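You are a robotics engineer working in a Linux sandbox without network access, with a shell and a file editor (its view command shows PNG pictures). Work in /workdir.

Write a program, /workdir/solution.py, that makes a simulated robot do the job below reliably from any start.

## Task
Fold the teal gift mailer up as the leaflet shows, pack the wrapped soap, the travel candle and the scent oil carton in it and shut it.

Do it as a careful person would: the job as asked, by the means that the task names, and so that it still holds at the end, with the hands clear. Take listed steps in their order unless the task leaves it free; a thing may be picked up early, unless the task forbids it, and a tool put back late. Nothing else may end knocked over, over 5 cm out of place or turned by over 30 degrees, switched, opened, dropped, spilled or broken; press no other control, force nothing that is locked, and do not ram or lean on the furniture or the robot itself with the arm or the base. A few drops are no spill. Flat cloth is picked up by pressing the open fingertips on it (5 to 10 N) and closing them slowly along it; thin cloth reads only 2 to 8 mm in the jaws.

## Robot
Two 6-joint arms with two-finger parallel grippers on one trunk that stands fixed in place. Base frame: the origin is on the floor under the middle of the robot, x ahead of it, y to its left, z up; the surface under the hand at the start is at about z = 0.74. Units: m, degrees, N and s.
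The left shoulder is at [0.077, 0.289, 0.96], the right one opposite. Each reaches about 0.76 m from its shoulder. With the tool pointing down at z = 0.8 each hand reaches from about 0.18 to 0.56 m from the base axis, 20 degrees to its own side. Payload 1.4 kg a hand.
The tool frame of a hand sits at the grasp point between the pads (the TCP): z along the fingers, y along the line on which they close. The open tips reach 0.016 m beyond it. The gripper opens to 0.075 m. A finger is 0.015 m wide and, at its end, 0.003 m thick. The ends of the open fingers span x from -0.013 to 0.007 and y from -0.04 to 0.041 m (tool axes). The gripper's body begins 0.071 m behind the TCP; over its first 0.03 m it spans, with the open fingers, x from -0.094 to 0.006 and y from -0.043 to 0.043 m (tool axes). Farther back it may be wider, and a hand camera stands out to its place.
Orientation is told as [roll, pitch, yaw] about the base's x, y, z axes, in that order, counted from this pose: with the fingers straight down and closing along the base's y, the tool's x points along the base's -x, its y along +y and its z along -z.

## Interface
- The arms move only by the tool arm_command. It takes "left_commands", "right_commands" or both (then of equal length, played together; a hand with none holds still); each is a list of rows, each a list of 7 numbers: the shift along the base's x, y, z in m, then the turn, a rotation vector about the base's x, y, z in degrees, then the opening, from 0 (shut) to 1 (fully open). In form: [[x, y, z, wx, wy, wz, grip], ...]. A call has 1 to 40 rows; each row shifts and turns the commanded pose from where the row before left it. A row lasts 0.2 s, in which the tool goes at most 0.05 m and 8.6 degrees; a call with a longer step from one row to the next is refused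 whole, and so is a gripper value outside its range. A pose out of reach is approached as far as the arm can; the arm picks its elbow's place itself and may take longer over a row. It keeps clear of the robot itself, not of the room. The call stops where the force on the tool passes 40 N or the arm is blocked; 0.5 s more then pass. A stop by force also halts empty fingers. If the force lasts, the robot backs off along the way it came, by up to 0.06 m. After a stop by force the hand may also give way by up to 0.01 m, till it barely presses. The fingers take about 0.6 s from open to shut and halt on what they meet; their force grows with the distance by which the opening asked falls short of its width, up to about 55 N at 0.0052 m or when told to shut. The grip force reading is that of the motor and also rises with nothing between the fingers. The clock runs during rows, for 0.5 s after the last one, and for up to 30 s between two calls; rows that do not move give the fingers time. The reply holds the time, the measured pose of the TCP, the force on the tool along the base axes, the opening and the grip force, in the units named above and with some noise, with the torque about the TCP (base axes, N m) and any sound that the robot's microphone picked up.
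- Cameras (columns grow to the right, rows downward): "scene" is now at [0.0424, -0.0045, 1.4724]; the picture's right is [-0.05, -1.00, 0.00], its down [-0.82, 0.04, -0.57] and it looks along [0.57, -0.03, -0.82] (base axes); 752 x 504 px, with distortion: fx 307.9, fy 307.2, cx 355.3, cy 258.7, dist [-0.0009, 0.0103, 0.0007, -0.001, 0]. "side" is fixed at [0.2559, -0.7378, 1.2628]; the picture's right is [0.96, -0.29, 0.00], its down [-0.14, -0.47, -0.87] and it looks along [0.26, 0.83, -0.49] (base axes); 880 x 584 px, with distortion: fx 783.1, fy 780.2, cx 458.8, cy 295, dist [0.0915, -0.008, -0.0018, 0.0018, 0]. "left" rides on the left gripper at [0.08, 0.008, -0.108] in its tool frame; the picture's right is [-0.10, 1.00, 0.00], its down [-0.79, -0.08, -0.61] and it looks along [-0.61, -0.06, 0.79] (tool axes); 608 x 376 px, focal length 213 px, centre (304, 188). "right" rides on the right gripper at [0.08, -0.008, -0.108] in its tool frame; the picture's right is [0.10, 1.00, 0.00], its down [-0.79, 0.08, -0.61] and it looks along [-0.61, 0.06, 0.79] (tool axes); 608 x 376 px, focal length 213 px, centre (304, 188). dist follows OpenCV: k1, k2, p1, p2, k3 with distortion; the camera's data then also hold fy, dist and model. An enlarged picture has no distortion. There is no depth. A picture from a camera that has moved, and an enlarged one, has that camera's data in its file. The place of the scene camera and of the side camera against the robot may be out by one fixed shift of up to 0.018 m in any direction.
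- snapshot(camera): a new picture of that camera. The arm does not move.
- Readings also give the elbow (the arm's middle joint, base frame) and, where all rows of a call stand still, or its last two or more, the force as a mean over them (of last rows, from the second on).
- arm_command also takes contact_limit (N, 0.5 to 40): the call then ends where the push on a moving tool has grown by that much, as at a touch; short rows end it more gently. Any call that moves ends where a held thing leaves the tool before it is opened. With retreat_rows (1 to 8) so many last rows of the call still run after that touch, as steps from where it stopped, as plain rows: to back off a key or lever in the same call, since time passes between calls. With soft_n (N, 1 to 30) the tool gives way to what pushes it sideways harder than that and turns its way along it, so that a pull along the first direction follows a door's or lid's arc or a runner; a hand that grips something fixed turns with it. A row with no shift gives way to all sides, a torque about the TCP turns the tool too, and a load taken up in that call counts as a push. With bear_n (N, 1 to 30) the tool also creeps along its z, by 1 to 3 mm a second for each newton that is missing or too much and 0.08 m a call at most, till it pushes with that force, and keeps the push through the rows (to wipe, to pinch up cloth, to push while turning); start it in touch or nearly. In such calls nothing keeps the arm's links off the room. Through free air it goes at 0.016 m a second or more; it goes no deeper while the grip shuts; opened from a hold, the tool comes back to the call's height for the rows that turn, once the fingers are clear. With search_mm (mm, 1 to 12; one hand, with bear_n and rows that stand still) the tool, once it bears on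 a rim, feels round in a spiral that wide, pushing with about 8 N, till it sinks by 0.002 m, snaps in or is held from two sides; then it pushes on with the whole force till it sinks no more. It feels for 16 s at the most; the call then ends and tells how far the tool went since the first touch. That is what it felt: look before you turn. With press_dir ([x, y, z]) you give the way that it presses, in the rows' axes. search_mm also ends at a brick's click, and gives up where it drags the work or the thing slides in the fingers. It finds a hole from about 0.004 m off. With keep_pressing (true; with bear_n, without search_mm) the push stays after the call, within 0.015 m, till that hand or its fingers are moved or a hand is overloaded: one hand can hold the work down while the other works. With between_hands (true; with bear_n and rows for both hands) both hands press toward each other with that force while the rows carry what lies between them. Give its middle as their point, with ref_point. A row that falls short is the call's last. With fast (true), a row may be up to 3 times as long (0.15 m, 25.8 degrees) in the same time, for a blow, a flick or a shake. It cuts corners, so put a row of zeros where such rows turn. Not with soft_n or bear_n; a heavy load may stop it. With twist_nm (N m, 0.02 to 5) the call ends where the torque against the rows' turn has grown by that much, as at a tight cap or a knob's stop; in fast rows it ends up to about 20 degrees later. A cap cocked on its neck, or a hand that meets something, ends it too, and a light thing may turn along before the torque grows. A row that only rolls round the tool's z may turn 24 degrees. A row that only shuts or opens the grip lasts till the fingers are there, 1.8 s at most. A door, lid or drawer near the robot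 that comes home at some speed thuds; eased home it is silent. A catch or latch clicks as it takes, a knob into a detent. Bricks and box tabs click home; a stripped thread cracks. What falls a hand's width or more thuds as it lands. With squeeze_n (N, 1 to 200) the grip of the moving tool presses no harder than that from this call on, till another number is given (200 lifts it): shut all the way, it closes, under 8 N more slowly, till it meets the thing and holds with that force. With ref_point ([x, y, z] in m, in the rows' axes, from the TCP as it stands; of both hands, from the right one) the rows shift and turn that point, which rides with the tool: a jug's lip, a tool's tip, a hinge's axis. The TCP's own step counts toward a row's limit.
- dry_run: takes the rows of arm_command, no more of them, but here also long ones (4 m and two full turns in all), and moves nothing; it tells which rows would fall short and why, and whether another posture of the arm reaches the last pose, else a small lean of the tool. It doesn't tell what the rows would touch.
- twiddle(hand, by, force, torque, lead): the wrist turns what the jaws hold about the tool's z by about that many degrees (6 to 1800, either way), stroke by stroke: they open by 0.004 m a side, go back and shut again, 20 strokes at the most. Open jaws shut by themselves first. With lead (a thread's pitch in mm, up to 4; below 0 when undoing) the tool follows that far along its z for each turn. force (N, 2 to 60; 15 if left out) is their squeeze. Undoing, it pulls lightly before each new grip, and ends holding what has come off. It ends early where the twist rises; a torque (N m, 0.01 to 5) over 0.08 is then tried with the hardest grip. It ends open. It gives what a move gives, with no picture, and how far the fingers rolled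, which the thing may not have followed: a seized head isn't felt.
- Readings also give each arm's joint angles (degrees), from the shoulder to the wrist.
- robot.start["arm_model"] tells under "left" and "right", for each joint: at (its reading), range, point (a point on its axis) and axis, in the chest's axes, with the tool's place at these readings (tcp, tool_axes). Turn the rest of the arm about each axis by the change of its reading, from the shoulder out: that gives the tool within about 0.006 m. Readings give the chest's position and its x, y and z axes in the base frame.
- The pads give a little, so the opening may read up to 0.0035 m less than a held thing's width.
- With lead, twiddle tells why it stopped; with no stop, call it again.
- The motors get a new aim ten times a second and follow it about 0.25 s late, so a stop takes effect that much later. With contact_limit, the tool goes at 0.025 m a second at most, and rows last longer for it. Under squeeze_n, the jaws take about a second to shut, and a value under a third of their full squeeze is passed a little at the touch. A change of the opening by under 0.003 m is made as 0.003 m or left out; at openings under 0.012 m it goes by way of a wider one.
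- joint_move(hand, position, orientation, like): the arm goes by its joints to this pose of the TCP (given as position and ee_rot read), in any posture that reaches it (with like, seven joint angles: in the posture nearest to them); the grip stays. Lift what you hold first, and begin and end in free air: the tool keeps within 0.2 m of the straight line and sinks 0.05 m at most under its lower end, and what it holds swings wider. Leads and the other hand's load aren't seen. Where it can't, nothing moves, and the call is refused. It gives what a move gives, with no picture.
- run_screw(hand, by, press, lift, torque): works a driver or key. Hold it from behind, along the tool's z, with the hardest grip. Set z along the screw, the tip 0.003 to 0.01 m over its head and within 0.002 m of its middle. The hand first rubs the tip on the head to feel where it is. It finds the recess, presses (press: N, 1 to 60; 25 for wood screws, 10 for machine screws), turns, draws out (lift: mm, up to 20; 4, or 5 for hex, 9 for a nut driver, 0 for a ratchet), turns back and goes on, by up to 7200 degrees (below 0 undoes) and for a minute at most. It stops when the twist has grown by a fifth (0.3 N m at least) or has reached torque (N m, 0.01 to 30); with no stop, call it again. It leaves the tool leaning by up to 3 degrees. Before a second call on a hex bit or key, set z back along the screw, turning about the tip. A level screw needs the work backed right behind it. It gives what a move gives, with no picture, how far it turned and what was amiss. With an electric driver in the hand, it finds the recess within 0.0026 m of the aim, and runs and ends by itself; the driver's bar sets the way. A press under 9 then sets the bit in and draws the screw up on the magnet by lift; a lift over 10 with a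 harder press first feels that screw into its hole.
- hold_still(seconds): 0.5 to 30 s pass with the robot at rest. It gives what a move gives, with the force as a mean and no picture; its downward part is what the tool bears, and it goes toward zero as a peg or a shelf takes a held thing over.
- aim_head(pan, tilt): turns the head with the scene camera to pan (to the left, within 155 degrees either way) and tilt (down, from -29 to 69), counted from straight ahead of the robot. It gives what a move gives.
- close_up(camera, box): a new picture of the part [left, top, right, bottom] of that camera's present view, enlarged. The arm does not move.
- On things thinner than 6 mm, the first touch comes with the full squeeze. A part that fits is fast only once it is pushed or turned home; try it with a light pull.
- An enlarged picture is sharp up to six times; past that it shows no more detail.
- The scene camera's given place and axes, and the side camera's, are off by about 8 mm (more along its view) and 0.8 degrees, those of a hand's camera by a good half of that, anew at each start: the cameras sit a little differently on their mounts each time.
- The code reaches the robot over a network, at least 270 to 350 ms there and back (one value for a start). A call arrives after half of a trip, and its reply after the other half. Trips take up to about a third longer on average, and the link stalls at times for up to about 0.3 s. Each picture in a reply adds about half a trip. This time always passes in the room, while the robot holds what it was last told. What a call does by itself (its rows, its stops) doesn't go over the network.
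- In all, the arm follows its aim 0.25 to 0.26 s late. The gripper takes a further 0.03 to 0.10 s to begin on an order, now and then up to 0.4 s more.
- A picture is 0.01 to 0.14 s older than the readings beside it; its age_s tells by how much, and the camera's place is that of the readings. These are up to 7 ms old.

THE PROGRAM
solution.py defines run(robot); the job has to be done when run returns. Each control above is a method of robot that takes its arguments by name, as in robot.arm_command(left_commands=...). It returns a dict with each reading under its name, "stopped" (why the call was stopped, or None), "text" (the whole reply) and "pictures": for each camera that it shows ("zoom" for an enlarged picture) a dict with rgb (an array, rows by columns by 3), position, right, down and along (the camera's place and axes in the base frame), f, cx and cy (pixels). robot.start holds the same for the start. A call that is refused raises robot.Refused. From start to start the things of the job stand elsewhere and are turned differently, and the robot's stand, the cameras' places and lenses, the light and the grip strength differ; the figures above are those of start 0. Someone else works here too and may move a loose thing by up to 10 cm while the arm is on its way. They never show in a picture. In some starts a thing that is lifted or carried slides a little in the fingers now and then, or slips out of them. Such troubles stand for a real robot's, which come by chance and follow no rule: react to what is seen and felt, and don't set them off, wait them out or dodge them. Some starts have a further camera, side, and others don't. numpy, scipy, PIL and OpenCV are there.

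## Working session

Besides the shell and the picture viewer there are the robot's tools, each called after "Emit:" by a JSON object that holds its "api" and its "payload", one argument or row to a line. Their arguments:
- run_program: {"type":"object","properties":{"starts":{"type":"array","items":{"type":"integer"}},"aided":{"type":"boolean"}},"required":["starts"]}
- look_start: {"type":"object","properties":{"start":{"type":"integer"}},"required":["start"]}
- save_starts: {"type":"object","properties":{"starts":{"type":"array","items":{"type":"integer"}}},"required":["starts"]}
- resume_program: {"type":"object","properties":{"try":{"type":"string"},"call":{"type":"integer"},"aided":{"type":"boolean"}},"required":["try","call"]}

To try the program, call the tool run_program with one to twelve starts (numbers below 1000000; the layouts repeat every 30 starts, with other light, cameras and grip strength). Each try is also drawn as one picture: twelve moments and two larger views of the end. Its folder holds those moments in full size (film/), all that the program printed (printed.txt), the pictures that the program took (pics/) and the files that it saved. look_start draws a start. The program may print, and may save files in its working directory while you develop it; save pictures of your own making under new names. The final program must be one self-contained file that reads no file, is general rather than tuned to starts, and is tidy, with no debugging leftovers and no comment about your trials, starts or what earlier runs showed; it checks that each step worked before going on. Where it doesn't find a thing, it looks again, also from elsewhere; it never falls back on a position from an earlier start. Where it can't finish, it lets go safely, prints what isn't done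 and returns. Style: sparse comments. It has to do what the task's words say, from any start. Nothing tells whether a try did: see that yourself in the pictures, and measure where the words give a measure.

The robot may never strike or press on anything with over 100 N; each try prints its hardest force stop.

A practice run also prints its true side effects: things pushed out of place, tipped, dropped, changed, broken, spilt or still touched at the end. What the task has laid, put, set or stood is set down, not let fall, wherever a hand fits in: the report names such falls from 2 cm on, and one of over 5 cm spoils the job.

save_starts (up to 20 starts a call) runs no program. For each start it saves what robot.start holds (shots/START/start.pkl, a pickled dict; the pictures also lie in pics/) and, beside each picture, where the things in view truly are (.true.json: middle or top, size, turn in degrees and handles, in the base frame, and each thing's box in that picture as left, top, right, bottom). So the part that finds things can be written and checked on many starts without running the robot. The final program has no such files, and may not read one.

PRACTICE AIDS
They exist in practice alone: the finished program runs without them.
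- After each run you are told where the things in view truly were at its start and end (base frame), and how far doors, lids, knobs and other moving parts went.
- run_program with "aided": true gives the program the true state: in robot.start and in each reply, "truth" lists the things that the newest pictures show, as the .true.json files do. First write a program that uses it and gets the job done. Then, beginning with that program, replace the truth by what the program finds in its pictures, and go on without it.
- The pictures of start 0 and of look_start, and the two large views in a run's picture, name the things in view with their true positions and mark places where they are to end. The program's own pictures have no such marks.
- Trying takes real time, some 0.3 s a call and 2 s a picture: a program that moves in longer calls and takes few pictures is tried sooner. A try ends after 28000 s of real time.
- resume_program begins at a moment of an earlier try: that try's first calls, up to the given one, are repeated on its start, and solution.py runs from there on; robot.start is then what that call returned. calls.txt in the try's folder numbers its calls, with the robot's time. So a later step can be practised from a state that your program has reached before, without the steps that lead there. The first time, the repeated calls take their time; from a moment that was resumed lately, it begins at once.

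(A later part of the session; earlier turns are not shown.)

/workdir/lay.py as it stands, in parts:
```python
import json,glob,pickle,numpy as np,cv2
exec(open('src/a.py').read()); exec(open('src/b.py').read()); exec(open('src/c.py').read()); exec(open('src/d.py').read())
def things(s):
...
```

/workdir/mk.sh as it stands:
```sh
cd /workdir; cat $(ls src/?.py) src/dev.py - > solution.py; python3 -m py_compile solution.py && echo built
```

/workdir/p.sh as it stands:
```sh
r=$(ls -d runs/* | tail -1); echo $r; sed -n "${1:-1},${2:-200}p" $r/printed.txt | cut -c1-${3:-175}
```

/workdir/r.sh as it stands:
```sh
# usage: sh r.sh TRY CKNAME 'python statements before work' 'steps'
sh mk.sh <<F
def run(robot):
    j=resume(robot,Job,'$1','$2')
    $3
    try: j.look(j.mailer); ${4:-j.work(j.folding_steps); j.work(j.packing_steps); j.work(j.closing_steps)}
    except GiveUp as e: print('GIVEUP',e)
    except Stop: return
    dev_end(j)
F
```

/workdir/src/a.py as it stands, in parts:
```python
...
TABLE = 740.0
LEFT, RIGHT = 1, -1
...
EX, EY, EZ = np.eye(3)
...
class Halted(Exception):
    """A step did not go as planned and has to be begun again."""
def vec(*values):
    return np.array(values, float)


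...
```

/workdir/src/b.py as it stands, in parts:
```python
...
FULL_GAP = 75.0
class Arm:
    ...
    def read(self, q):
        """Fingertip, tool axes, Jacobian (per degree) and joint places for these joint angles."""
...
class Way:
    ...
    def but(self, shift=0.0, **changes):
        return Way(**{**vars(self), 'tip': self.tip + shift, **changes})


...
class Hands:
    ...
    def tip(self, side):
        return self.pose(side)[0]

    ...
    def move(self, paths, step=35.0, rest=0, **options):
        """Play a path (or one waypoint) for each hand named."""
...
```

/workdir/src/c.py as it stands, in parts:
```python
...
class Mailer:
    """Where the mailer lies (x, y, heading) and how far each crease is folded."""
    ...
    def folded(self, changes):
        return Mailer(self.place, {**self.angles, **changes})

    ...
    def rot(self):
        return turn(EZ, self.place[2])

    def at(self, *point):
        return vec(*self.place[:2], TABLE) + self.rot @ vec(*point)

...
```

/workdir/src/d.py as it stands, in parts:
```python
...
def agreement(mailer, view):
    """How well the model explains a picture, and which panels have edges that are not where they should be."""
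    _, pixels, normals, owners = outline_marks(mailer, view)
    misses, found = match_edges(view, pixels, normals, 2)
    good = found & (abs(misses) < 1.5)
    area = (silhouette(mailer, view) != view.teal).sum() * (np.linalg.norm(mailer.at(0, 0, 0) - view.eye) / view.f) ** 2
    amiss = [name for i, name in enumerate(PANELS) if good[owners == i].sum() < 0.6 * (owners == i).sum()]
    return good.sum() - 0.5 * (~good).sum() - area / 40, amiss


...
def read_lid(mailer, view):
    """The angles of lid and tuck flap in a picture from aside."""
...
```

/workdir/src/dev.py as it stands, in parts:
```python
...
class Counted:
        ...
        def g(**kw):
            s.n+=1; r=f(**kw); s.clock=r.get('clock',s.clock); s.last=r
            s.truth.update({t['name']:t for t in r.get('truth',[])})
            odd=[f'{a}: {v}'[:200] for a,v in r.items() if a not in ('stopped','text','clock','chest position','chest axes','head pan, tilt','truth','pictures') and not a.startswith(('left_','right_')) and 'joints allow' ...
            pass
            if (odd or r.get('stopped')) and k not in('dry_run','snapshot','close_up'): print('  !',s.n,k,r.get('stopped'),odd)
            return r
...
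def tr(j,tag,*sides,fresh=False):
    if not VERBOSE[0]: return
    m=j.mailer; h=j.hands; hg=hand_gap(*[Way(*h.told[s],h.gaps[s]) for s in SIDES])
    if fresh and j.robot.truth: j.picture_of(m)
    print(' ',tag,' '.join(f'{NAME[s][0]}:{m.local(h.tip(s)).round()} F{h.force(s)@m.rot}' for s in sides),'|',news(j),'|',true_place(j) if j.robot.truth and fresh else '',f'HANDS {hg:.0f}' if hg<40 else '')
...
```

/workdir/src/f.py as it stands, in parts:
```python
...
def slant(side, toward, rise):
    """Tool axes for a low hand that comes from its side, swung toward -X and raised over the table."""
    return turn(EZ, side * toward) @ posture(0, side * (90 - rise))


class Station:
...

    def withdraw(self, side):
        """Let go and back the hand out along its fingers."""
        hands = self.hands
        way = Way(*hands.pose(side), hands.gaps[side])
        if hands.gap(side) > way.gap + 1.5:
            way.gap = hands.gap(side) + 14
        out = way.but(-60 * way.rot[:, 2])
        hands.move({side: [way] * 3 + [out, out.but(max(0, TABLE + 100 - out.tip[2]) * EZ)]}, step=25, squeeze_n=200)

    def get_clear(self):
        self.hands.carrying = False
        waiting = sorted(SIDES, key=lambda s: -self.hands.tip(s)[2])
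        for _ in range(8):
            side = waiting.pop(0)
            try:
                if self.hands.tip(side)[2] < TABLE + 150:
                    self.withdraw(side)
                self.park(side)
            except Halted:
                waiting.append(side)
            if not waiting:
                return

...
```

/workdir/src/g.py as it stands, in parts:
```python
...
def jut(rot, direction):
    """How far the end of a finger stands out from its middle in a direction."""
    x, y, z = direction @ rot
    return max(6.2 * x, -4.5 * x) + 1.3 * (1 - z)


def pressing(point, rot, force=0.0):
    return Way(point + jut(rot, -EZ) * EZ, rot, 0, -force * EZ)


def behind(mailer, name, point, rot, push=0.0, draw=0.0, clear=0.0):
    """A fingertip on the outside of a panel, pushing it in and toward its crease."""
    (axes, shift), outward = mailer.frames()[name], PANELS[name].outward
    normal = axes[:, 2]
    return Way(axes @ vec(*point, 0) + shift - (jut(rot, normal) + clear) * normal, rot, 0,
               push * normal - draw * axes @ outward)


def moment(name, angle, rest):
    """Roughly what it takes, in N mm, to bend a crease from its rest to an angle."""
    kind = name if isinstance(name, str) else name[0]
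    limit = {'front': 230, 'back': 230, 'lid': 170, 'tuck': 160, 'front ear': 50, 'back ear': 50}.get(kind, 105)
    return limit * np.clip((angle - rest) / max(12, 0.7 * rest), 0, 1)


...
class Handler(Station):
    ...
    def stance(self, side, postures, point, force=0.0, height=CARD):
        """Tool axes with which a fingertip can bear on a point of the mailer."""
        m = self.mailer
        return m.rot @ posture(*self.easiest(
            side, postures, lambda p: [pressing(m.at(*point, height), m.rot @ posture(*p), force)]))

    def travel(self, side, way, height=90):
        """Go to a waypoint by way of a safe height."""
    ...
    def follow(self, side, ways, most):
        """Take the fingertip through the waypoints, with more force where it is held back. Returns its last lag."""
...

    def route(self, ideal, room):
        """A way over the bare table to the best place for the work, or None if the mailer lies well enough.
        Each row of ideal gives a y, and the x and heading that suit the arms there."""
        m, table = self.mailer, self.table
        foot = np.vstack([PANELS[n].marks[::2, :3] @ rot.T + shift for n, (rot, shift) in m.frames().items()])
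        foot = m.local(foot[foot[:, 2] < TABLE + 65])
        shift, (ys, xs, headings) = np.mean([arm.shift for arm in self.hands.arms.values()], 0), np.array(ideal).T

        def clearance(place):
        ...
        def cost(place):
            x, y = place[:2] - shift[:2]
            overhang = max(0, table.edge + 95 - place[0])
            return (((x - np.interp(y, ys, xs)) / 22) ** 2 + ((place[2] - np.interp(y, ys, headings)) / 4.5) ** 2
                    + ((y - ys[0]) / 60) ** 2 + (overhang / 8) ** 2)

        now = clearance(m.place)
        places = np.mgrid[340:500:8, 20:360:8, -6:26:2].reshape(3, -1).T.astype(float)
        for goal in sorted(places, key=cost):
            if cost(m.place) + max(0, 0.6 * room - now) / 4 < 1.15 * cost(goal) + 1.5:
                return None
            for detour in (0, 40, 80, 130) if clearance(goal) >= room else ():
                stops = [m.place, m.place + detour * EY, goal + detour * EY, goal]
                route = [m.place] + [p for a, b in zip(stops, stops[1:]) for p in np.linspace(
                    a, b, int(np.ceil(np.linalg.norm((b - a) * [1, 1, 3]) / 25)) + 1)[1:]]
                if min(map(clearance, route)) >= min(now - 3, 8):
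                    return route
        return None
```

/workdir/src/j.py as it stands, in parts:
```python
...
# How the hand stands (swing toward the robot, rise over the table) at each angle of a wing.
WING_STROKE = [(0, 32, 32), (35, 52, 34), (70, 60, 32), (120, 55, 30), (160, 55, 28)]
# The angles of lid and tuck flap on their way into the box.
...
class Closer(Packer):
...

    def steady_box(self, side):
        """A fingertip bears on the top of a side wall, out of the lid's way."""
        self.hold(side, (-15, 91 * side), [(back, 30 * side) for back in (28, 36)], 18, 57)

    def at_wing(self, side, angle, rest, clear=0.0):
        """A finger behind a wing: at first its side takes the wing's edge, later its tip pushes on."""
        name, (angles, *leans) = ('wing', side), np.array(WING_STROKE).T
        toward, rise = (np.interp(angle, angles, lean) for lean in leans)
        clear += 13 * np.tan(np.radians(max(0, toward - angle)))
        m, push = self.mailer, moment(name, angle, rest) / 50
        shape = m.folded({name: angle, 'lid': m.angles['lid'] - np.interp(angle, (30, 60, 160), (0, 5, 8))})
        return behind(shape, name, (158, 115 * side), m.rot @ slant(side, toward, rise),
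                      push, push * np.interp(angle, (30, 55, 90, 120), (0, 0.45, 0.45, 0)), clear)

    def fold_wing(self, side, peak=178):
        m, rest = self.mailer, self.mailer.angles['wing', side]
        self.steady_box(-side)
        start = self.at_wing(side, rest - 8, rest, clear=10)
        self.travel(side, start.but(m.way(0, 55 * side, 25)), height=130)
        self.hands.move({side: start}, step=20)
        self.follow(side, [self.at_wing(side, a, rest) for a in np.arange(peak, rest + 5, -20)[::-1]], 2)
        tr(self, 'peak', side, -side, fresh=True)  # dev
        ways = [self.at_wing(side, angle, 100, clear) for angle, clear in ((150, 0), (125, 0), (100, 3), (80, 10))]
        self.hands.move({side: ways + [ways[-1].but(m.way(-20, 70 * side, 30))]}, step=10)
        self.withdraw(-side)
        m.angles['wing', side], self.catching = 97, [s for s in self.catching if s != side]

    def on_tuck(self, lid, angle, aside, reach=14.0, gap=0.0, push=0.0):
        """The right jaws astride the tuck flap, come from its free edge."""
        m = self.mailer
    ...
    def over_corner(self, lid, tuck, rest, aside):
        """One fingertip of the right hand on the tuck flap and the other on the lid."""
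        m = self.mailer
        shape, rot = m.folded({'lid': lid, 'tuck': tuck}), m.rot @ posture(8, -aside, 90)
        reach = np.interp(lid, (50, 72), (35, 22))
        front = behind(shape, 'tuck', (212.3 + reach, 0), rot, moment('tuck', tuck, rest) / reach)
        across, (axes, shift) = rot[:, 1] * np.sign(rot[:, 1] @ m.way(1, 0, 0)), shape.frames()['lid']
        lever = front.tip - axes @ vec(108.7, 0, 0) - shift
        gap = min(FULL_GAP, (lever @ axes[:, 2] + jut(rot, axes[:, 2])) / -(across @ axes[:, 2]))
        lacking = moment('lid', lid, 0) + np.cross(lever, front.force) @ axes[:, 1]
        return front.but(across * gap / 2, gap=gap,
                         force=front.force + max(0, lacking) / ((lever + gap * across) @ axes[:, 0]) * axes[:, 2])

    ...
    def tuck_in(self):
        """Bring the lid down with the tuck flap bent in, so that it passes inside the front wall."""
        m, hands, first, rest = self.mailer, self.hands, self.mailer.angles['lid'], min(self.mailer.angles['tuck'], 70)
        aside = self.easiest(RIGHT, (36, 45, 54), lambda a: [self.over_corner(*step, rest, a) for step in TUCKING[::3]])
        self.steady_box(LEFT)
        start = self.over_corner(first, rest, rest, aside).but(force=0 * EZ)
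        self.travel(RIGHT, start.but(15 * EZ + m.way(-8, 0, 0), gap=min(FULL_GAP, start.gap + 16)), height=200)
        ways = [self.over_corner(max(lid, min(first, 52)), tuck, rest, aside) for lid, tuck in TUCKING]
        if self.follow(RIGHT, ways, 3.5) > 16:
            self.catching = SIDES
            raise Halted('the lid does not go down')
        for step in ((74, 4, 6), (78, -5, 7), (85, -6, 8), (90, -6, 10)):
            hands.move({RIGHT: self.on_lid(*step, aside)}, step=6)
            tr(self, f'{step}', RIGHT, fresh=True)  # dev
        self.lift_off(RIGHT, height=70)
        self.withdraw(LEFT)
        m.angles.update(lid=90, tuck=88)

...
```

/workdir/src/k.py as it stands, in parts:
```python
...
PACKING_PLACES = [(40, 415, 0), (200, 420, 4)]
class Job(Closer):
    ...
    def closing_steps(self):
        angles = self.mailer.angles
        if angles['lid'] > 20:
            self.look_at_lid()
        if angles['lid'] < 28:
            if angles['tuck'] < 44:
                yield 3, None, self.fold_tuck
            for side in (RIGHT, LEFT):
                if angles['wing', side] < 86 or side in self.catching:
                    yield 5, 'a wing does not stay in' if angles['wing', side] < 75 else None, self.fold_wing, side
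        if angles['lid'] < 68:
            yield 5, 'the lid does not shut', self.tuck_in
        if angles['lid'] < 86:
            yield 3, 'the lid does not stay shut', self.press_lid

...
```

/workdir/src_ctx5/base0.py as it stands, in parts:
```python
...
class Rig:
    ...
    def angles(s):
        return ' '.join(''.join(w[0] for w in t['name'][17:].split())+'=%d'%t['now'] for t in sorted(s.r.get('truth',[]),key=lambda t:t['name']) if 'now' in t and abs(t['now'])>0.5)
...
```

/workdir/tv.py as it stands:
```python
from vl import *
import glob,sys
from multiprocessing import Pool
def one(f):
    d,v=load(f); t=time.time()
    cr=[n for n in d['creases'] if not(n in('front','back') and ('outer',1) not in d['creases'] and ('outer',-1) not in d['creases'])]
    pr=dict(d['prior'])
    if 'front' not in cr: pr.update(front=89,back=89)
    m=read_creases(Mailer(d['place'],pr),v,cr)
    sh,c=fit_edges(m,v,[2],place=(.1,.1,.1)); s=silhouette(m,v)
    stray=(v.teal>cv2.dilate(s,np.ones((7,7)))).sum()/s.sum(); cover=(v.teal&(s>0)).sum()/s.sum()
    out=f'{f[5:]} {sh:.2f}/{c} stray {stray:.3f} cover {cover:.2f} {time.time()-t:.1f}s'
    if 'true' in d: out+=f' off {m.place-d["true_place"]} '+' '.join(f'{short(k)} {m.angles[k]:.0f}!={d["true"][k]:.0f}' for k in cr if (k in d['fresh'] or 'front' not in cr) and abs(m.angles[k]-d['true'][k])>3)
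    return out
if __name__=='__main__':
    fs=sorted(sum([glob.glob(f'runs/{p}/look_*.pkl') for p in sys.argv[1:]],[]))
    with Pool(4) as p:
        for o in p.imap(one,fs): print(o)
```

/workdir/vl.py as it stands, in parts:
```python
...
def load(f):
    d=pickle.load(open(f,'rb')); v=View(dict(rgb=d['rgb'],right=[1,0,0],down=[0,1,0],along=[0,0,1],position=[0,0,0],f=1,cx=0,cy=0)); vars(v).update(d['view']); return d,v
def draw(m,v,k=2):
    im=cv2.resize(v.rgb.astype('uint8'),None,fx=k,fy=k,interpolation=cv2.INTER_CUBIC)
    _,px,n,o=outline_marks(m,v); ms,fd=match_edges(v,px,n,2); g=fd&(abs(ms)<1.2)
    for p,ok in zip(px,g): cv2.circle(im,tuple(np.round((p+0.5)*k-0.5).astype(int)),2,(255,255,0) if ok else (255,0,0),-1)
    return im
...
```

```bash
cd /workdir && python3 - <<'E'
import re
def sub(f,a,b,n=1):
    s=open(f).read(); assert s.count(a)>=1,(f,a); open(f,'w').write(s.replace(a,b) if n==0 else s.replace(a,b,n))
sub('src/j.py',"WING_STROKE = [(0, 32, 32), (35, 52, 34), (70, 60, 32), (120, 55, 30), (160, 55, 28)]",
 "WING_STROKE = [(0, 32, 32), (35, 55, 34), (62, 70, 33), (90, 62, 32), (120, 55, 30), (160, 55, 28)]")
s=open('src/j.py').read()
a=s.index("    def steady_box"); b=s.index("    def fold_wing")
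s=s[:a]+'''    def steady_box(self, side):
        """A fingertip bears on the narrow top of a side wall, out of the lid's way."""
        m, hands, spot = self.mailer, self.hands, vec(-12, 90 * side, 57)
        way = pressing(m.at(*spot), self.stance(side, [(back, 30 * side) for back in (28, 36)], spot[:2], 18, 57))
        self.travel(side, way.but(10 * EZ))
        aim = way
        for _ in range(5):
            hands.move({side: [aim.but(6 * EZ), aim.but(-3 * EZ)]}, step=6, rest=1)
            off = (hands.tip(side) - way.tip) @ m.way(0, 1, 0)
            tr(self, f'landed {off:.1f}', side)  # dev
            if abs(off) < 2:
                break
            aim = aim.but(m.way(0, -0.8 * off, 0))
        hands.move({side: [aim.but(force=-force * EZ) for force in (6, 11, 16)]}, rest=1)
        tr(self, 'bearing', side)  # dev
        if hands.tip(side)[2] < way.tip[2] - 7:
            raise Halted('the finger is not on the wall')

    def at_wing(self, side, angle, rest, clear=0.0):
        """A finger behind a wing: at first its side takes the wing's edge, later its tip pushes on."""
        name, (angles, *leans) = ('wing', side), np.array(WING_STROKE).T
        toward, rise = (np.interp(angle, angles, lean) for lean in leans)
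        m, overlap = self.mailer, np.interp(angle, (0, 70, 120, 160), (11, 8, 9, 12))
        shape = m.folded({name: angle, 'lid': m.angles['lid'] + np.interp(angle, (0, 70, 100, 160), (0, 2, 0, -8))})
        return behind(shape, name, (160, (128.3 - overlap) * side), m.rot @ slant(side, toward, rise),
                      moment(name, angle, rest) / np.interp(angle, (50, 75, 130), (48, 35, 45)), 0,
                      clear + overlap * np.tan(np.radians(max(0, toward - angle))))

'''+s[b:]
s=s.replace('''        self.follow(side, [self.at_wing(side, a, rest) for a in np.arange(peak, rest + 5, -20)[::-1]], 2)
''','''        if self.follow(side, [self.at_wing(side, a, rest) for a in np.arange(peak, rest + 5, -20)[::-1]], 2.5) > 16:
            raise Halted('the wing does not go round')
''')
s=s.replace('''        gap = min(FULL_GAP, (lever @ axes[:, 2] + jut(rot, axes[:, 2])) / -(across @ axes[:, 2]))
''','''        gap = (lever @ axes[:, 2] + jut(rot, axes[:, 2])) / -(across @ axes[:, 2])
        gap = min(FULL_GAP, gap + np.interp(tuck, (82, 107), (16, 0)))
''')
s=s.replace("self.travel(RIGHT, start.but(15 * EZ + m.way(-8, 0, 0), gap=min(FULL_GAP, start.gap + 16)), height=200)","self.travel(RIGHT, start.but(15 * EZ), height=200)")
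open('src/j.py','w').write(s)

sub('src/f.py','''    def withdraw(self, side):
        """Let go and back the hand out along its fingers."""''','''    def withdraw(self, side, back=60):
        """Let go, back the hand out along its fingers and raise it."""''')
sub('src/f.py',"out = way.but(-60 * way.rot[:, 2])\n        hands.move({side: [way] * 3 + [out, out.but(max(0, TABLE + 100 - out.tip[2]) * EZ)]}",
"out = way.but(-back * way.rot[:, 2] + (60 - back) * EZ)\n        hands.move({side: [way] * 3 + [out, out.but(max(0, TABLE + 100 - out.tip[2]) * EZ)]}")
sub('src/f.py',"        for _ in range(8):\n            side = waiting.pop(0)","        for back in (60, 60, 25, 0, 0, -20, 0, 0):\n            side = waiting.pop(0)")
sub('src/f.py',"                    self.withdraw(side)\n","                    self.withdraw(side, back)\n")
sub('src/d.py',"if good[owners == i].sum() < 0.6 * (owners == i).sum()]","if good[owners == i].sum() < max(0.6 * (owners == i).sum(), 5 * (name[0] == 'wing'))]")
sub('src/g.py',"def route(self, ideal, room):","def route(self, ideal, room, slack=1.5):")
sub('src/g.py',"1.15 * cost(goal) + 1.5:","1.15 * cost(goal) + slack:")
sub('src/k.py',"""        if angles['lid'] < 28:
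""","""        if angles['lid'] < 28:
            if self.route(PACKING_PLACES, 45, slack=5):
                yield 3, None, self.slide, PACKING_PLACES, 45
""")
E
python3 tv.py '060*' | cut -c1-150
```

```text
060_start3/look_254.pkl 0.64/166 stray 0.000 cover 0.96 0.4s off [ 0.7 17.   0.2] 
060_start3/look_263.pkl 0.60/166 stray 0.000 cover 0.96 0.4s off [ 1.4 17.2  0.3] 
060_start3/look_278.pkl 0.61/167 stray 0.000 cover 0.92 0.5s off [ 1.3 17.2  0.3] 
060_start3/look_293.pkl 0.60/164 stray 0.000 cover 0.85 0.5s off [ 1.2 17.2  0.3] 
060_start3/look_308.pkl 0.63/173 stray 0.000 cover 0.81 0.5s off [ 1.3 17.2  0.2] 
060_start3/look_332.pkl 0.62/206 stray 0.000 cover 0.78 0.4s off [ 0.9 17.4  0.7] 
060_start3/look_358.pkl 0.61/202 stray 0.000 cover 0.74 1.1s off [ 0.1 17.2 -0.1] 
060_start3/look_385.pkl 0.58/190 stray 0.000 cover 0.73 1.1s off [ 1.  16.8  0.6] 
060_start3/look_408.pkl 0.56/171 stray 0.000 cover 0.68 1.3s off [-0.8 17.2  0.9] 
060_start3/look_421.pkl 0.60/183 stray 0.000 cover 0.69 1.5s off [ 1.  16.9  0.4] 
060_start3/look_438.pkl 0.57/176 stray 0.000 cover 0.72 1.9s off [-0.3 17.1  0.6] 
060_start3/look_464.pkl 0.58/173 stray 0.000 cover 0.69 1.9s off [ 0.7 16.6  0.6] Rwi 90!=94
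060_start3/look_480.pkl 0.57/167 stray 0.000 cover 0.68 1.4s off [-0.5 16.5  0.5] Rwi 90!=94
060_start3/look_493.pkl 0.57/166 stray 0.000 cover 0.66 1.3s off [-0.  17.2  0.4] Rwi 90!=94
060_start3/look_509.pkl 0.57/174 stray 0.000 cover 0.68 0.8s off [-0.8 17.   0.4] 
060_start3/look_525.pkl 0.66/220 stray 0.000 cover 0.72 1.3s off [ 0.5 16.9  0.4] 
060_start3/look_538.pkl 0.61/196 stray 0.000 cover 0.70 0.8s off [ 0.7 16.6  0.3] 
060_start3/look_554.pkl 0.61/210 stray 0.000 cover 0.73 1.3s off [ 1.  17.   0.9] 
060_start3/look_567.pkl 0.61/207 stray 0.000 cover 0.71 0.5s off [ 1.2 16.9  0.8] 
060_start3/look_579.pkl 0.61/205 stray 0.000 cover 0.72 0.5s off [ 1.  17.7  0.7] 
060_start3/look_592.pkl 0.62/209 stray 0.000 cover 0.72 0.2s off [ 1.1 17.5  0.6] 
```

```bash
cd /workdir && sh r.sh 060_start3 fold_wing-1 "VERBOSE[0]=2" "j.work(j.closing_steps)"
```

```text
built
```

Emit:
{"api": "resume_program", "payload": {
  "try": "060_start3",
  "call": 332,
  "aided": true
}}

```text
start 3: the program ran to its end; ended at 963 s after 107 calls; force stops 0; side effects: none; picture: runs/061_start3/film.png
truly, at the start (base frame, m): teal gift mailer middle [0.424, 0.196, 0.741], turned -98.0 degrees; wrapped soap middle [0.323, -0.21, 0.759], turned -77.0 degrees; teal gift mailer inside top [0.428, 0.195, 0.743], turned -98.0 degrees; travel candle middle [0.413, -0.198, 0.761], turned -80.0 degrees; scent oil carton middle [0.495, -0.176, 0.761], turned -85.0 degrees; teal gift mailer right front ear middle [0.33, 0.094, 0.741], turned to -0.0 degrees (shut 90.0, open 0.0); teal gift mailer right outer wall middle [0.408, 0.076, 0.741], turned to -0.0 degrees (shut 90.0, open 0.0); teal gift mailer right wall top middle [0.404, 0.045, 0.741],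 turned to 0.0 degrees (shut 90.0, open 0.0); teal gift mailer front wall middle [0.344, 0.207, 0.741], turned to 0.0 degrees (shut 90.0, open 0.0); teal gift mailer right inner wall middle [0.4, 0.015, 0.741], turned to 0.0 degrees (shut 90.0, open 0.0); teal gift mailer right back ear middle [0.489, 0.073, 0.741], turned to 0.0 degrees (shut 90.0, open 0.0); teal gift mailer back wall middle [0.505, 0.185, 0.741], turned to -0.0 degrees (shut 90.0, open 0.0); teal gift mailer left front ear middle [0.36, 0.319, 0.741], turned to -0.0 degrees (shut 90.0, open 0.0); teal gift mailer left outer wall middle [0.44, 0.316, 0.741], turned to -0.0 degrees (shut 90.0, open 0.0); teal gift mailer right lid wing middle [0.572, 0.073, 0.741], turned to 0.0 degrees (shut 90.0, open 0.0); teal gift mailer left wall top middle [0.444, 0.346, 0.741], turned to 0.0 degrees (shut 90.0, open 0.0)
truly, at the end (base frame, m): teal gift mailer middle [0.403, 0.041, 0.741], turned -92.0 degrees; wrapped soap middle [0.395, -0.003, 0.753], turned 178.0 degrees; teal gift mailer inside top [0.407, 0.04, 0.743], turned -92.0 degrees; travel candle middle [0.42, 0.053, 0.755], turned -100.0 degrees; scent oil carton middle [0.4, 0.094, 0.755], turned 178.0 degrees; gift goods board middle [0.412, -0.194, 0.744], turned -80.0 degrees; teal gift mailer left front ear middle [0.376, 0.132, 0.768], turned to 89.5 degrees (shut 90.0, open 0.0); teal gift mailer left wall top middle [0.407, 0.131, 0.797], turned to 87.7 degrees (shut 90.0, open 0.0); teal gift mailer left outer wall middle [0.407, 0.134, 0.769], turned to 89.5 degrees (shut 90.0, open 0.0); teal gift mailer left inner wall middle [0.407, 0.127, 0.77], turned to 91.6 degrees (shut 90.0, open 0.0); teal gift mailer left lid wing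 middle [0.407, 0.121, 0.774], turned to 94.5 degrees (shut 90.0, open 0.0); teal gift mailer right wall top middle [0.4, -0.05, 0.797], turned to 85.4 degrees (shut 90.0, open 0.0); teal gift mailer right front ear middle [0.369, -0.048, 0.768], turned to 89.5 degrees (shut 90.0, open 0.0); teal gift mailer right outer wall middle [0.399, -0.053, 0.769], turned to 89.5 degrees (shut 90.0, open 0.0); teal gift mailer front wall middle [0.349, 0.043, 0.769], turned to 89.4 degrees (shut 90.0, open 0.0); teal gift mailer tuck flap middle [0.352, 0.043, 0.768], turned to 88.0 degrees (shut 90.0, open 0.0)
truly, parts that move: teal gift mailer right front ear turns from 90 (shut) to 0 (open) degrees: -0 at the start, -0 to 90 on the way, 89.5 at the end; teal gift mailer right outer wall turns from 90 (shut) to 0 (open) degrees: -0 at the start, -0 to 90.4 on the way, 89.5 at the end; teal gift mailer right wall top turns from 90 (shut) to 0 (open) degrees: 0 at the start, 0 to 85.4 on the way, 85.4 at the end; teal gift mailer front wall turns from 90 (shut) to 0 (open) degrees: 0 at the start, 0 to 89.5 on the way, 89.4 at the end; teal gift mailer right inner wall turns from 90 (shut) to 0 (open) degrees: 0 at the start, 0 to 95 on the way, 93.9 at the end; teal gift mailer right back ear turns from 90 (shut) to 0 (open) degrees: 0 at the start, 0 to 90 on the way, 89.5 at the end; teal gift mailer back wall turns from 90 (shut) to 0 (open) degrees: -0 at the start, -0 to 91.4 on the way, 91.1 at the end; teal gift mailer left front ear turns from 90 (shut) to 0 (open) degrees: -0 at the start, -0 to 90 on the way, 89.5 at the end
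uck=117 |  
    gap 41 extra [-1.7  0.2 -0.1] lag [-5.8 -0.3 -1. ] r:[  7.  -1. 131.] F[-0.1  0.  -3.9] |  |  
    gap 41 extra [-2.2  0.2 -0.1] lag [-4.6 -0.4  0.2] r:[  6.  -1. 130.] F[-0.9 -0.4 -3.7] | lid=20 |  
    gap 45 extra [-2.9 -0.  -0.6] lag [-5.8 -1.6 -4.8] r:[ -0.   0. 117.] F[-0.7  0.3 -4.8] | lid=28 tuck=119 |  
    gap 45 extra [-3.3 -0.2 -1. ] lag [-4.  -1.5 -3.1] r:[ -2.   0. 116.] F[-1.4 -0.1 -4.9] | lid=30 tuck=118 |  
    gap 51 extra [-2.9 -0.4 -1.5] lag [ 3.7 -2.2 -4.3] r:[-13.   0.  99.] F[-0.6  0.3 -6.5] | lid=46 tuck=112 |  
    gap 51 extra [-2.1 -0.4 -1.1] lag [ 7.4 -0.1  2.9] r:[-17.  -2.  92.] F[-0.4 -1.  -5.2] | lid=54 tuck=106 |  
  ! 405 arm_command stopped in row 1 (right hand): the held thing left the tool; the commanded pose is now the measured one []
    gap 51 extra [-1.1 -0.7 -0.7] lag [ 9.1 -2.3  4.4] r:[-19.   1.  91.] F[ 0.4 -1.4 -3.9] | lid=57 tuck=100 |  
    gap 54 extra [-0.6 -0.6 -0.3] lag [4.3 0.4 3.6] r:[-16.  -2.  81.] F[ 1.5 -1.1 -4.2] | lid=63 tuck=107 |  
    gap 54 extra [-0.2 -0.6  0.2] lag [4.2 0.5 4.5] r:[-16.  -2.  81.] F[ 1.8 -1.2 -3.4] | tuck=108 |  
    gap 54 extra [ 0.3 -0.5  0.7] lag [3.9 0.6 4. ] r:[-15.  -2.  81.] F[ 2.4 -0.9 -3.2] |  |  
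    gap 58 extra [ 0.1 -0.4  0.9] lag [-1.4  1.4  1.9] r:[-11.  -3.  76.] F[ 3.5 -0.5 -3.9] | back=90 lid=66 tuck=113 |  
    gap 65 extra [-0.5 -0.1  1. ] lag [-5.7  2.3  0.7] r:[-7. -4. 70.] F[ 4.3 -0.2 -4.1] | back=89 lid=71 |  
    gap 65 extra [-1.2  0.1  1. ] lag [-5.9  2.1  0.6] r:[-7. -4. 70.] F[ 3.7  0.1 -4.1] |  |  
    gap 65 extra [-1.8  0.3  1.1] lag [-5.6  2.2  0.4] r:[-7. -4. 70.] F[ 3.1  0.3 -4.1] |  |  
  (74, 4, 6) r:[-11.  -4.  69.] F[-3.3  0.8 -4.6] | back=91 lid=68 tuck=104 | [403.  41.  -2.] 
  (78, -5, 7) r:[-13.  -7.  69.] F[-3.   0.8 -5.4] | lid=75 tuck=101 | [403.  41.  -2.] 
  (85, -6, 8) r:[-11.  -7.  70.] F[-2.3  1.5 -8. ] |  | [403.  41.  -2.] 
  (90, -6, 10) r:[-10.  -8.  70.] F[ -1.2   2.5 -11.6] | lid=76 tuck=100 | [403.  41.  -2.] 
  look 425 [403.1  57.6  -1.9] 0.52/136 lid=85 tuck=88 Lwi=65 | off [ 0.1 16.6  0.1] lid 85!=76 tuck 88!=100 Lto 80!=88 Lin 100!=92 Lwi 65!=95 Rto 80!=85
  lid 85.5 84.6
== press_lid1 call 429 t=941
  look 435 [402.6  57.4  -1.8] 0.54/160 tuck=81 Rwi=72 | off [-0.4 16.4  0.2] tuck 81!=88 Lto 80!=88 Lin 100!=92 Lwi 65!=94 Rto 80!=85
  lid 89.8 88.0
== end call 439 t=963
END front=89 back=91 lid=92 tuck=88 Lfrea=90 Lbaea=90 Lou=90 Lto=88 Lin=92 Lwi=94 Rfrea=90 Rbaea=90 Rou=90 Rto=85 Rin=94 Rwi=96
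```

```bash
cd /workdir && sh p.sh 1 66 150
```

```text
runs/061_start3
  look 333 [404.7  58.4   0.7] 0.62/205 front=89 back=89 lid=-7 tuck=55 Lfrea=90 Lbaea=90 Lou=90 Lto=80 Lin=100 Lwi=8 Rfrea=90 Rbaea=90 Rou=90 Rto=80 
== fold_wing-1 call 333 t=0
  landed -3.2 l:[-12.  87.  64.] F[ 1.5 -1.4 -3.5] | front=89 back=89 lid=-7 tuck=56 Lfrea=90 Lbaea=90 Lou=90 Lto=88 Lin=92 Lwi=7 Rfrea=90 Rbaea=90 Ro
  landed -2.9 l:[-12.  87.  64.] F[ 1.  -0.3 -2.6] |  |  
  landed -0.3 l:[-14.  90.  64.] F[ 1.4 -0.7 -3.3] |  |  
  bearing l:[-12.  89.  65.] F[  0.2   0.5 -17.1] | Lou=90 |  
    gap 0 extra [0.4 0.  0.6] lag [4.  0.  5.6] r:[  59. -121.  101.] F[-1.3  0.8  0.1] | Rwi=12 |  
    gap 0 extra [ 0.8 -0.1  1. ] lag [ 3.6 -0.5  3.3] r:[  60. -120.  103.] F[-1.6  0.3  1. ] | Rwi=11 |  
    gap 0 extra [0.1 0.1 0.4] lag [-6.2  1.2 -4.9] r:[  54. -120.  113.] F[-1.   1.6  0.5] | Lou=90 Rwi=16 |  
    gap 0 extra [-0.3  0.2  0.1] lag [-4.3  1.3 -3.1] r:[  52. -120.  111.] F[-1.6  1.8 -0.1] | Rwi=19 |  
    gap 0 extra [ 0.1 -0.4  0.3] lag [ 3.8 -6.   1.6] r:[  30. -105.  108.] F[-2.4  0.2  1.2] | Lou=90 Rwi=60 |  
    gap 0 extra [ 0.4 -0.9  0.6] lag [ 3.1 -4.4  2.6] r:[  31. -106.  107.] F[-2.5 -0.5  1.7] | Rwi=58 |  
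    gap 0 extra [ 0.6 -1.2  0.8] lag [ 1.8 -2.4  2. ] r:[  32. -108.  108.] F[-1.9 -0.3  1.7] | Rwi=55 |  
    gap 0 extra [ 0.1 -1.   0.5] lag [-5.2  2.  -2.7] r:[  30. -100.  113.] F[-1.6  1.1  1.2] | Lou=90 Rwi=63 |  
    gap 0 extra [-0.5 -0.8  0.2] lag [-5.1  1.8 -2.5] r:[  30. -100.  113.] F[-2.6  1.   1.1] |  |  
    gap 0 extra [-0.9 -0.6  0.1] lag [-3.4  1.3 -1.1] r:[ 28. -99. 112.] F[-2.8  1.3  0.7] | Rwi=65 |  
    gap 0 extra [-0.7 -0.4  0.4] lag [1.3 2.2 3.2] r:[ 22. -85. 109.] F[ 0.5  2.9 -0.6] | Lou=90 Rwi=99 |  
    gap 0 extra [-0.5 -0.7  0.4] lag [ 1.7 -2.6 -0.5] r:[ 28. -65. 113.] F[0.3 1.1 0.2] | lid=-8 Rwi=129 |  
    gap 0 extra [-0.6 -0.7  0. ] lag [-0.6 -0.3 -3.2] r:[ 42. -56. 115.] F[ 2.5  2.1 -1.1] | lid=-11 Rwi=146 |  
    gap 0 extra [-0.4 -0.5  0.4] lag [1.8 1.9 3.7] r:[ 52. -52. 106.] F[ 2.1  0.9 -0.6] | Rwi=166 |  
    gap 0 extra [-0.5 -0.4  0.1] lag [-0.5  0.6 -2.9] r:[ 65. -48. 109.] F[ 2.2  0.4 -0.9] | back=86 lid=-16 Rwi=172 |  
  peak r:[ 65. -48. 109.] F[ 2.2  0.4 -0.9] l:[-12.  89.  65.] F[  0.4   0.4 -17.6] |  | [402.  40.  -2.] 
  look 362 [402.8  57.3  -1.8] 0.55/183 Rwi=97 | off [ 0.8 17.3  0.2] Lto 80!=88 Lin 100!=92 Rto 80!=85
== fold_wing1 call 362 t=826
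  landed -1.0 r:[-11. -91.  60.] F[ 0.9  1.3 -2.5] | back=89 lid=-8 Rwi=96 |  
  bearing r:[ -8. -92.  62.] F[ -0.3   0.4 -16.9] |  |  
    gap 0 extra [0.7 0.4 0.7] lag [6.5 3.4 6.1] l:[ 57. 117. 100.] F[-1.8  0.7  0.6] | Lwi=23 |  
    gap 0 extra [1.2 0.5 1.1] lag [4.8 1.2 4.2] l:[ 59. 119. 102.] F[-0.8  0.1  0.9] | Lwi=20 |  
    gap 0 extra [1.4 0.7 1.2] lag [1.3 1.8 1. ] l:[ 62. 119. 105.] F[-1.5  1.   1.3] | Lwi=17 |  
    gap 0 extra [0.8 0.6 0.8] lag [-5.5 -0.8 -3.9] l:[ 53. 119. 112.] F[-2.2  0.1  0.8] | Lwi=27 Rou=90 |  
    gap 0 extra [0.4 0.6 0.5] lag [-3.1 -0.2 -2.5] l:[ 51. 119. 111.] F[-2.5 -0.1  0.8] | Lwi=29 |  
    gap 0 extra [0.4 0.9 0.4] lag [-0.8  2.5 -1.5] l:[ 35. 108. 111.] F[-2.5 -0.2  0.9] | Lwi=56 |  
    gap 0 extra [-0.3  0.7  0. ] lag [-6.  -1.2 -3.3] l:[ 31.  99. 114.] F[-3.2 -0.7  1.4] | Lwi=68 |  
    gap 0 extra [-0.3  0.6  0.1] lag [ 0.2 -0.8  1.2] l:[ 25.  99. 110.] F[-2.5 -1.7  0.3] | Lwi=73 |  
    gap 0 extra [-0.   0.7  0.3] lag [2.2 0.6 1.7] l:[ 21.  82. 110.] F[-1.  -1.4  0.3] | Lwi=104 Rou=90 |  
    gap 0 extra [-0.   0.9  0.2] lag [-0.1  1.3 -1.6] l:[ 30.  67. 114.] F[-0.8 -0.2  0.4] | Lwi=127 |  
    gap 0 extra [-0.1  0.7  0.1] lag [-0.2 -1.  -0.3] l:[ 42.  57. 112.] F[ 1.3 -0.9 -0.4] | lid=-10 Lwi=145 |  
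    gap 0 extra [0.1 0.5 0.3] lag [ 1.  -2.2  1.3] l:[ 53.  53. 108.] F[ 1.8 -0.7 -0.7] | lid=-12 Lwi=163 |  
    gap 0 extra [-0.   0.3  0.2] lag [-0.9 -1.6 -1. ] l:[ 65.  49. 108.] F[ 1.7  0.2 -0.7] | back=86 lid=-16 Lwi=172 |  
  peak l:[ 65.  49. 108.] F[ 1.7  0.2 -0.7] r:[ -9. -92.  62.] F[ -0.1   0.4 -17.2] |  | [401.  40.  -2.] 
  look 387 [401.8  57.4  -1.1] 0.57/181 Lwi=94 Rwi=90 | off [ 0.8 17.4  0.9] Lto 80!=88 Lin 100!=92 Rto 80!=85 Rwi 90!=96
== tuck_in1 call 387 t=872
  landed -3.4 l:[-11.  87.  64.] F[ 1.5 -1.3 -3.5] | back=89 lid=-7 Lou=90 Lwi=95 |  
  landed -2.8 l:[-12.  87.  64.] F[ 0.8 -0.2 -2.2] |  |  
  landed -0.1 l:[-13.  90.  64.] F[ 1.5 -0.7 -3.2] |  |  
  bearing l:[-12.  90.  65.] F[  0.3   0.3 -17.6] | Lou=90 |  
    gap 53 extra [0.1 0.1 0.3] lag [1.1 1.2 2.9] r:[ 33.  -3. 164.] F[-0.  -0.3 -2.6] | back=91 lid=11 tuck=84 |  
    gap 45 extra [-0.3  0.2  0.2] lag [-4.2  1.  -1.2] r:[ 21.  -2. 150.] F[ 0.9  0.2 -4.4] | lid=17 tuck=104 |  
    gap 41 extra [-1.1  0.2 -0. ] lag [-6.9  0.  -1.9] r:[  8.  -1. 132.] F[ 0.7  0.2 -4. ] | lid=18 tuck=117 |  
    gap 41 extra [-1.7  0.2 -0.1] lag [-5.8 -0.3 -1. ] r:[  7.  -1. 131.] F[-0.1  0.  -3.9] |  |  
    gap 41 extra [-2.2  0.2 -0.1] lag [-4.6 -0.4  0.2] r:[  6.  -1. 130.] F[-0.9 -0.4 -3.7] | lid=20 |  
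    gap 45 extra [-2.9 -0.  -0.6] lag [-5.8 -1.6 -4.8] r:[ -0.   0. 117.] F[-0.7  0.3 -4.8] | lid=28 tuck=119 |  
    gap 45 extra [-3.3 -0.2 -1. ] lag [-4.  -1.5 -3.1] r:[ -2.   0. 116.] F[-1.4 -0.1 -4.9] | lid=30 tuck=118 |  
    gap 51 extra [-2.9 -0.4 -1.5] lag [ 3.7 -2.2 -4.3] r:[-13.   0.  99.] F[-0.6  0.3 -6.5] | lid=46 tuck=112 |  
    gap 51 extra [-2.1 -0.4 -1.1] lag [ 7.4 -0.1  2.9] r:[-17.  -2.  92.] F[-0.4 -1.  -5.2] | lid=54 tuck=106 |  
  ! 405 arm_command stopped in row 1 (right hand): the held thing left the tool; the commanded pose is now the measured one []
    gap 51 extra [-1.1 -0.7 -0.7] lag [ 9.1 -2.3  4.4] r:[-19.   1.  91.] F[ 0.4 -1.4 -3.9] | lid=57 tuck=100 |  
    gap 54 extra [-0.6 -0.6 -0.3] lag [4.3 0.4 3.6] r:[-16.  -2.  81.] F[ 1.5 -1.1 -4.2] | lid=63 tuck=107 |  
    gap 54 extra [-0.2 -0.6  0.2] lag [4.2 0.5 4.5] r:[-16.  -2.  81.] F[ 1.8 -1.2 -3.4] | tuck=108 |  
    gap 54 extra [ 0.3 -0.5  0.7] lag [3.9 0.6 4. ] r:[-15.  -2.  81.] F[ 2.4 -0.9 -3.2] |  |  
    gap 58 extra [ 0.1 -0.4  0.9] lag [-1.4  1.4  1.9] r:[-11.  -3.  76.] F[ 3.5 -0.5 -3.9] | back=90 lid=66 tuck=113 |  
    gap 65 extra [-0.5 -0.1  1. ] lag [-5.7  2.3  0.7] r:[-7. -4. 70.] F[ 4.3 -0.2 -4.1] | back=89 lid=71 |  
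    gap 65 extra [-1.2  0.1  1. ] lag [-5.9  2.1  0.6] r:[-7. -4. 70.] F[ 3.7  0.1 -4.1] |  |  
    gap 65 extra [-1.8  0.3  1.1] lag [-5.6  2.2  0.4] r:[-7. -4. 70.] F[ 3.1  0.3 -4.1] |  |  
  (74, 4, 6) r:[-11.  -4.  69.] F[-3.3  0.8 -4.6] | back=91 lid=68 tuck=104 | [403.  41.  -2.] 
  (78, -5, 7) r:[-13.  -7.  69.] F[-3.   0.8 -5.4] | lid=75 tuck=101 | [403.  41.  -2.] 
```

View /workdir/runs/061_start3/film.png

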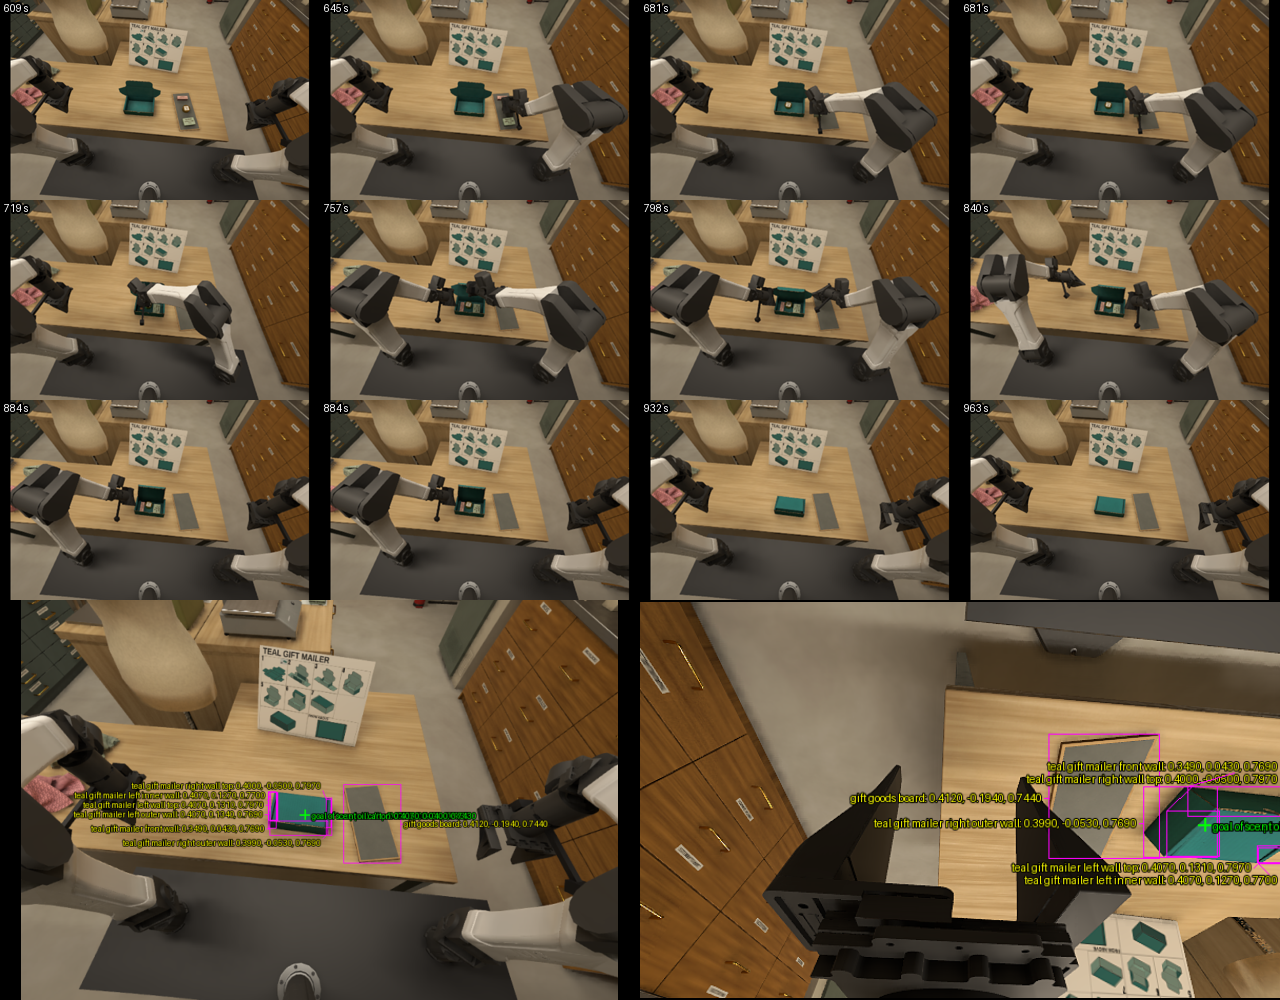

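```bash
cd /workdir
cat vl.py; ls runs/061_start3/look_*
```

```text
from off import *
import sys
def load(f):
    d=pickle.load(open(f,'rb')); v=View(dict(rgb=d['rgb'],right=[1,0,0],down=[0,1,0],along=[0,0,1],position=[0,0,0],f=1,cx=0,cy=0)); vars(v).update(d['view']); return d,v
def draw(m,v,k=2):
    im=cv2.resize(v.rgb.astype('uint8'),None,fx=k,fy=k,interpolation=cv2.INTER_CUBIC)
    _,px,n,o=outline_marks(m,v); ms,fd=match_edges(v,px,n,2); g=fd&(abs(ms)<1.2)
    for p,ok in zip(px,g): cv2.circle(im,tuple(np.round((p+0.5)*k-0.5).astype(int)),2,(255,255,0) if ok else (255,0,0),-1)
    return im
if __name__=='__main__':
    d,v=load(sys.argv[1]); m=read_creases(Mailer(d['place'],d['prior']),v,d['creases'])
    print(fmt(m.angles)); cv2.imwrite('pics/v.png',draw(m,v)[:,:,::-1])
runs/061_start3/look_333.pkl
runs/061_start3/look_362.pkl
runs/061_start3/look_387.pkl
runs/061_start3/look_425.pkl
runs/061_start3/look_429.pkl
runs/061_start3/look_435.pkl
runs/061_start3/look_439.pkl
```

```bash
cd /workdir && cat > t12.py <<'E'
from vl import *
ims=[]
for f,true in (('429',(76,100)),('439',(92,88))):
    d,v=load(f'runs/061_start3/look_{f}.pkl'); m=Mailer(d['place'],d['prior'])
    r=read_lid(m,v); print(r)
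    for lid,tuck in (true,(r['lid'],r['tuck'])):
        mm=m.folded({'lid':lid,'tuck':tuck,('wing',1):94,('wing',-1):94})
        print(lid,tuck,agreement(mm,v)[0])
        ims.append(draw(mm,v,4)[300:900,800:1600])
cv2.imwrite('pics/v.png',cv2.resize(np.vstack([np.hstack(ims[:2]),np.hstack(ims[2:])]),None,fx=0.7,fy=0.7)[:,:,::-1])
E
python3 t12.py
```

```text
{'lid': np.float64(85.45154504546032), 'tuck': np.float64(84.63443272266834)}
76 100 -303.2173417210753
85.45154504546032 84.63443272266834 -255.58058027786697
{'lid': np.float64(89.81510064299589), 'tuck': np.float64(88.0)}
92 88 -285.89988305076804
89.81510064299589 88.0 -292.89988305076804
```

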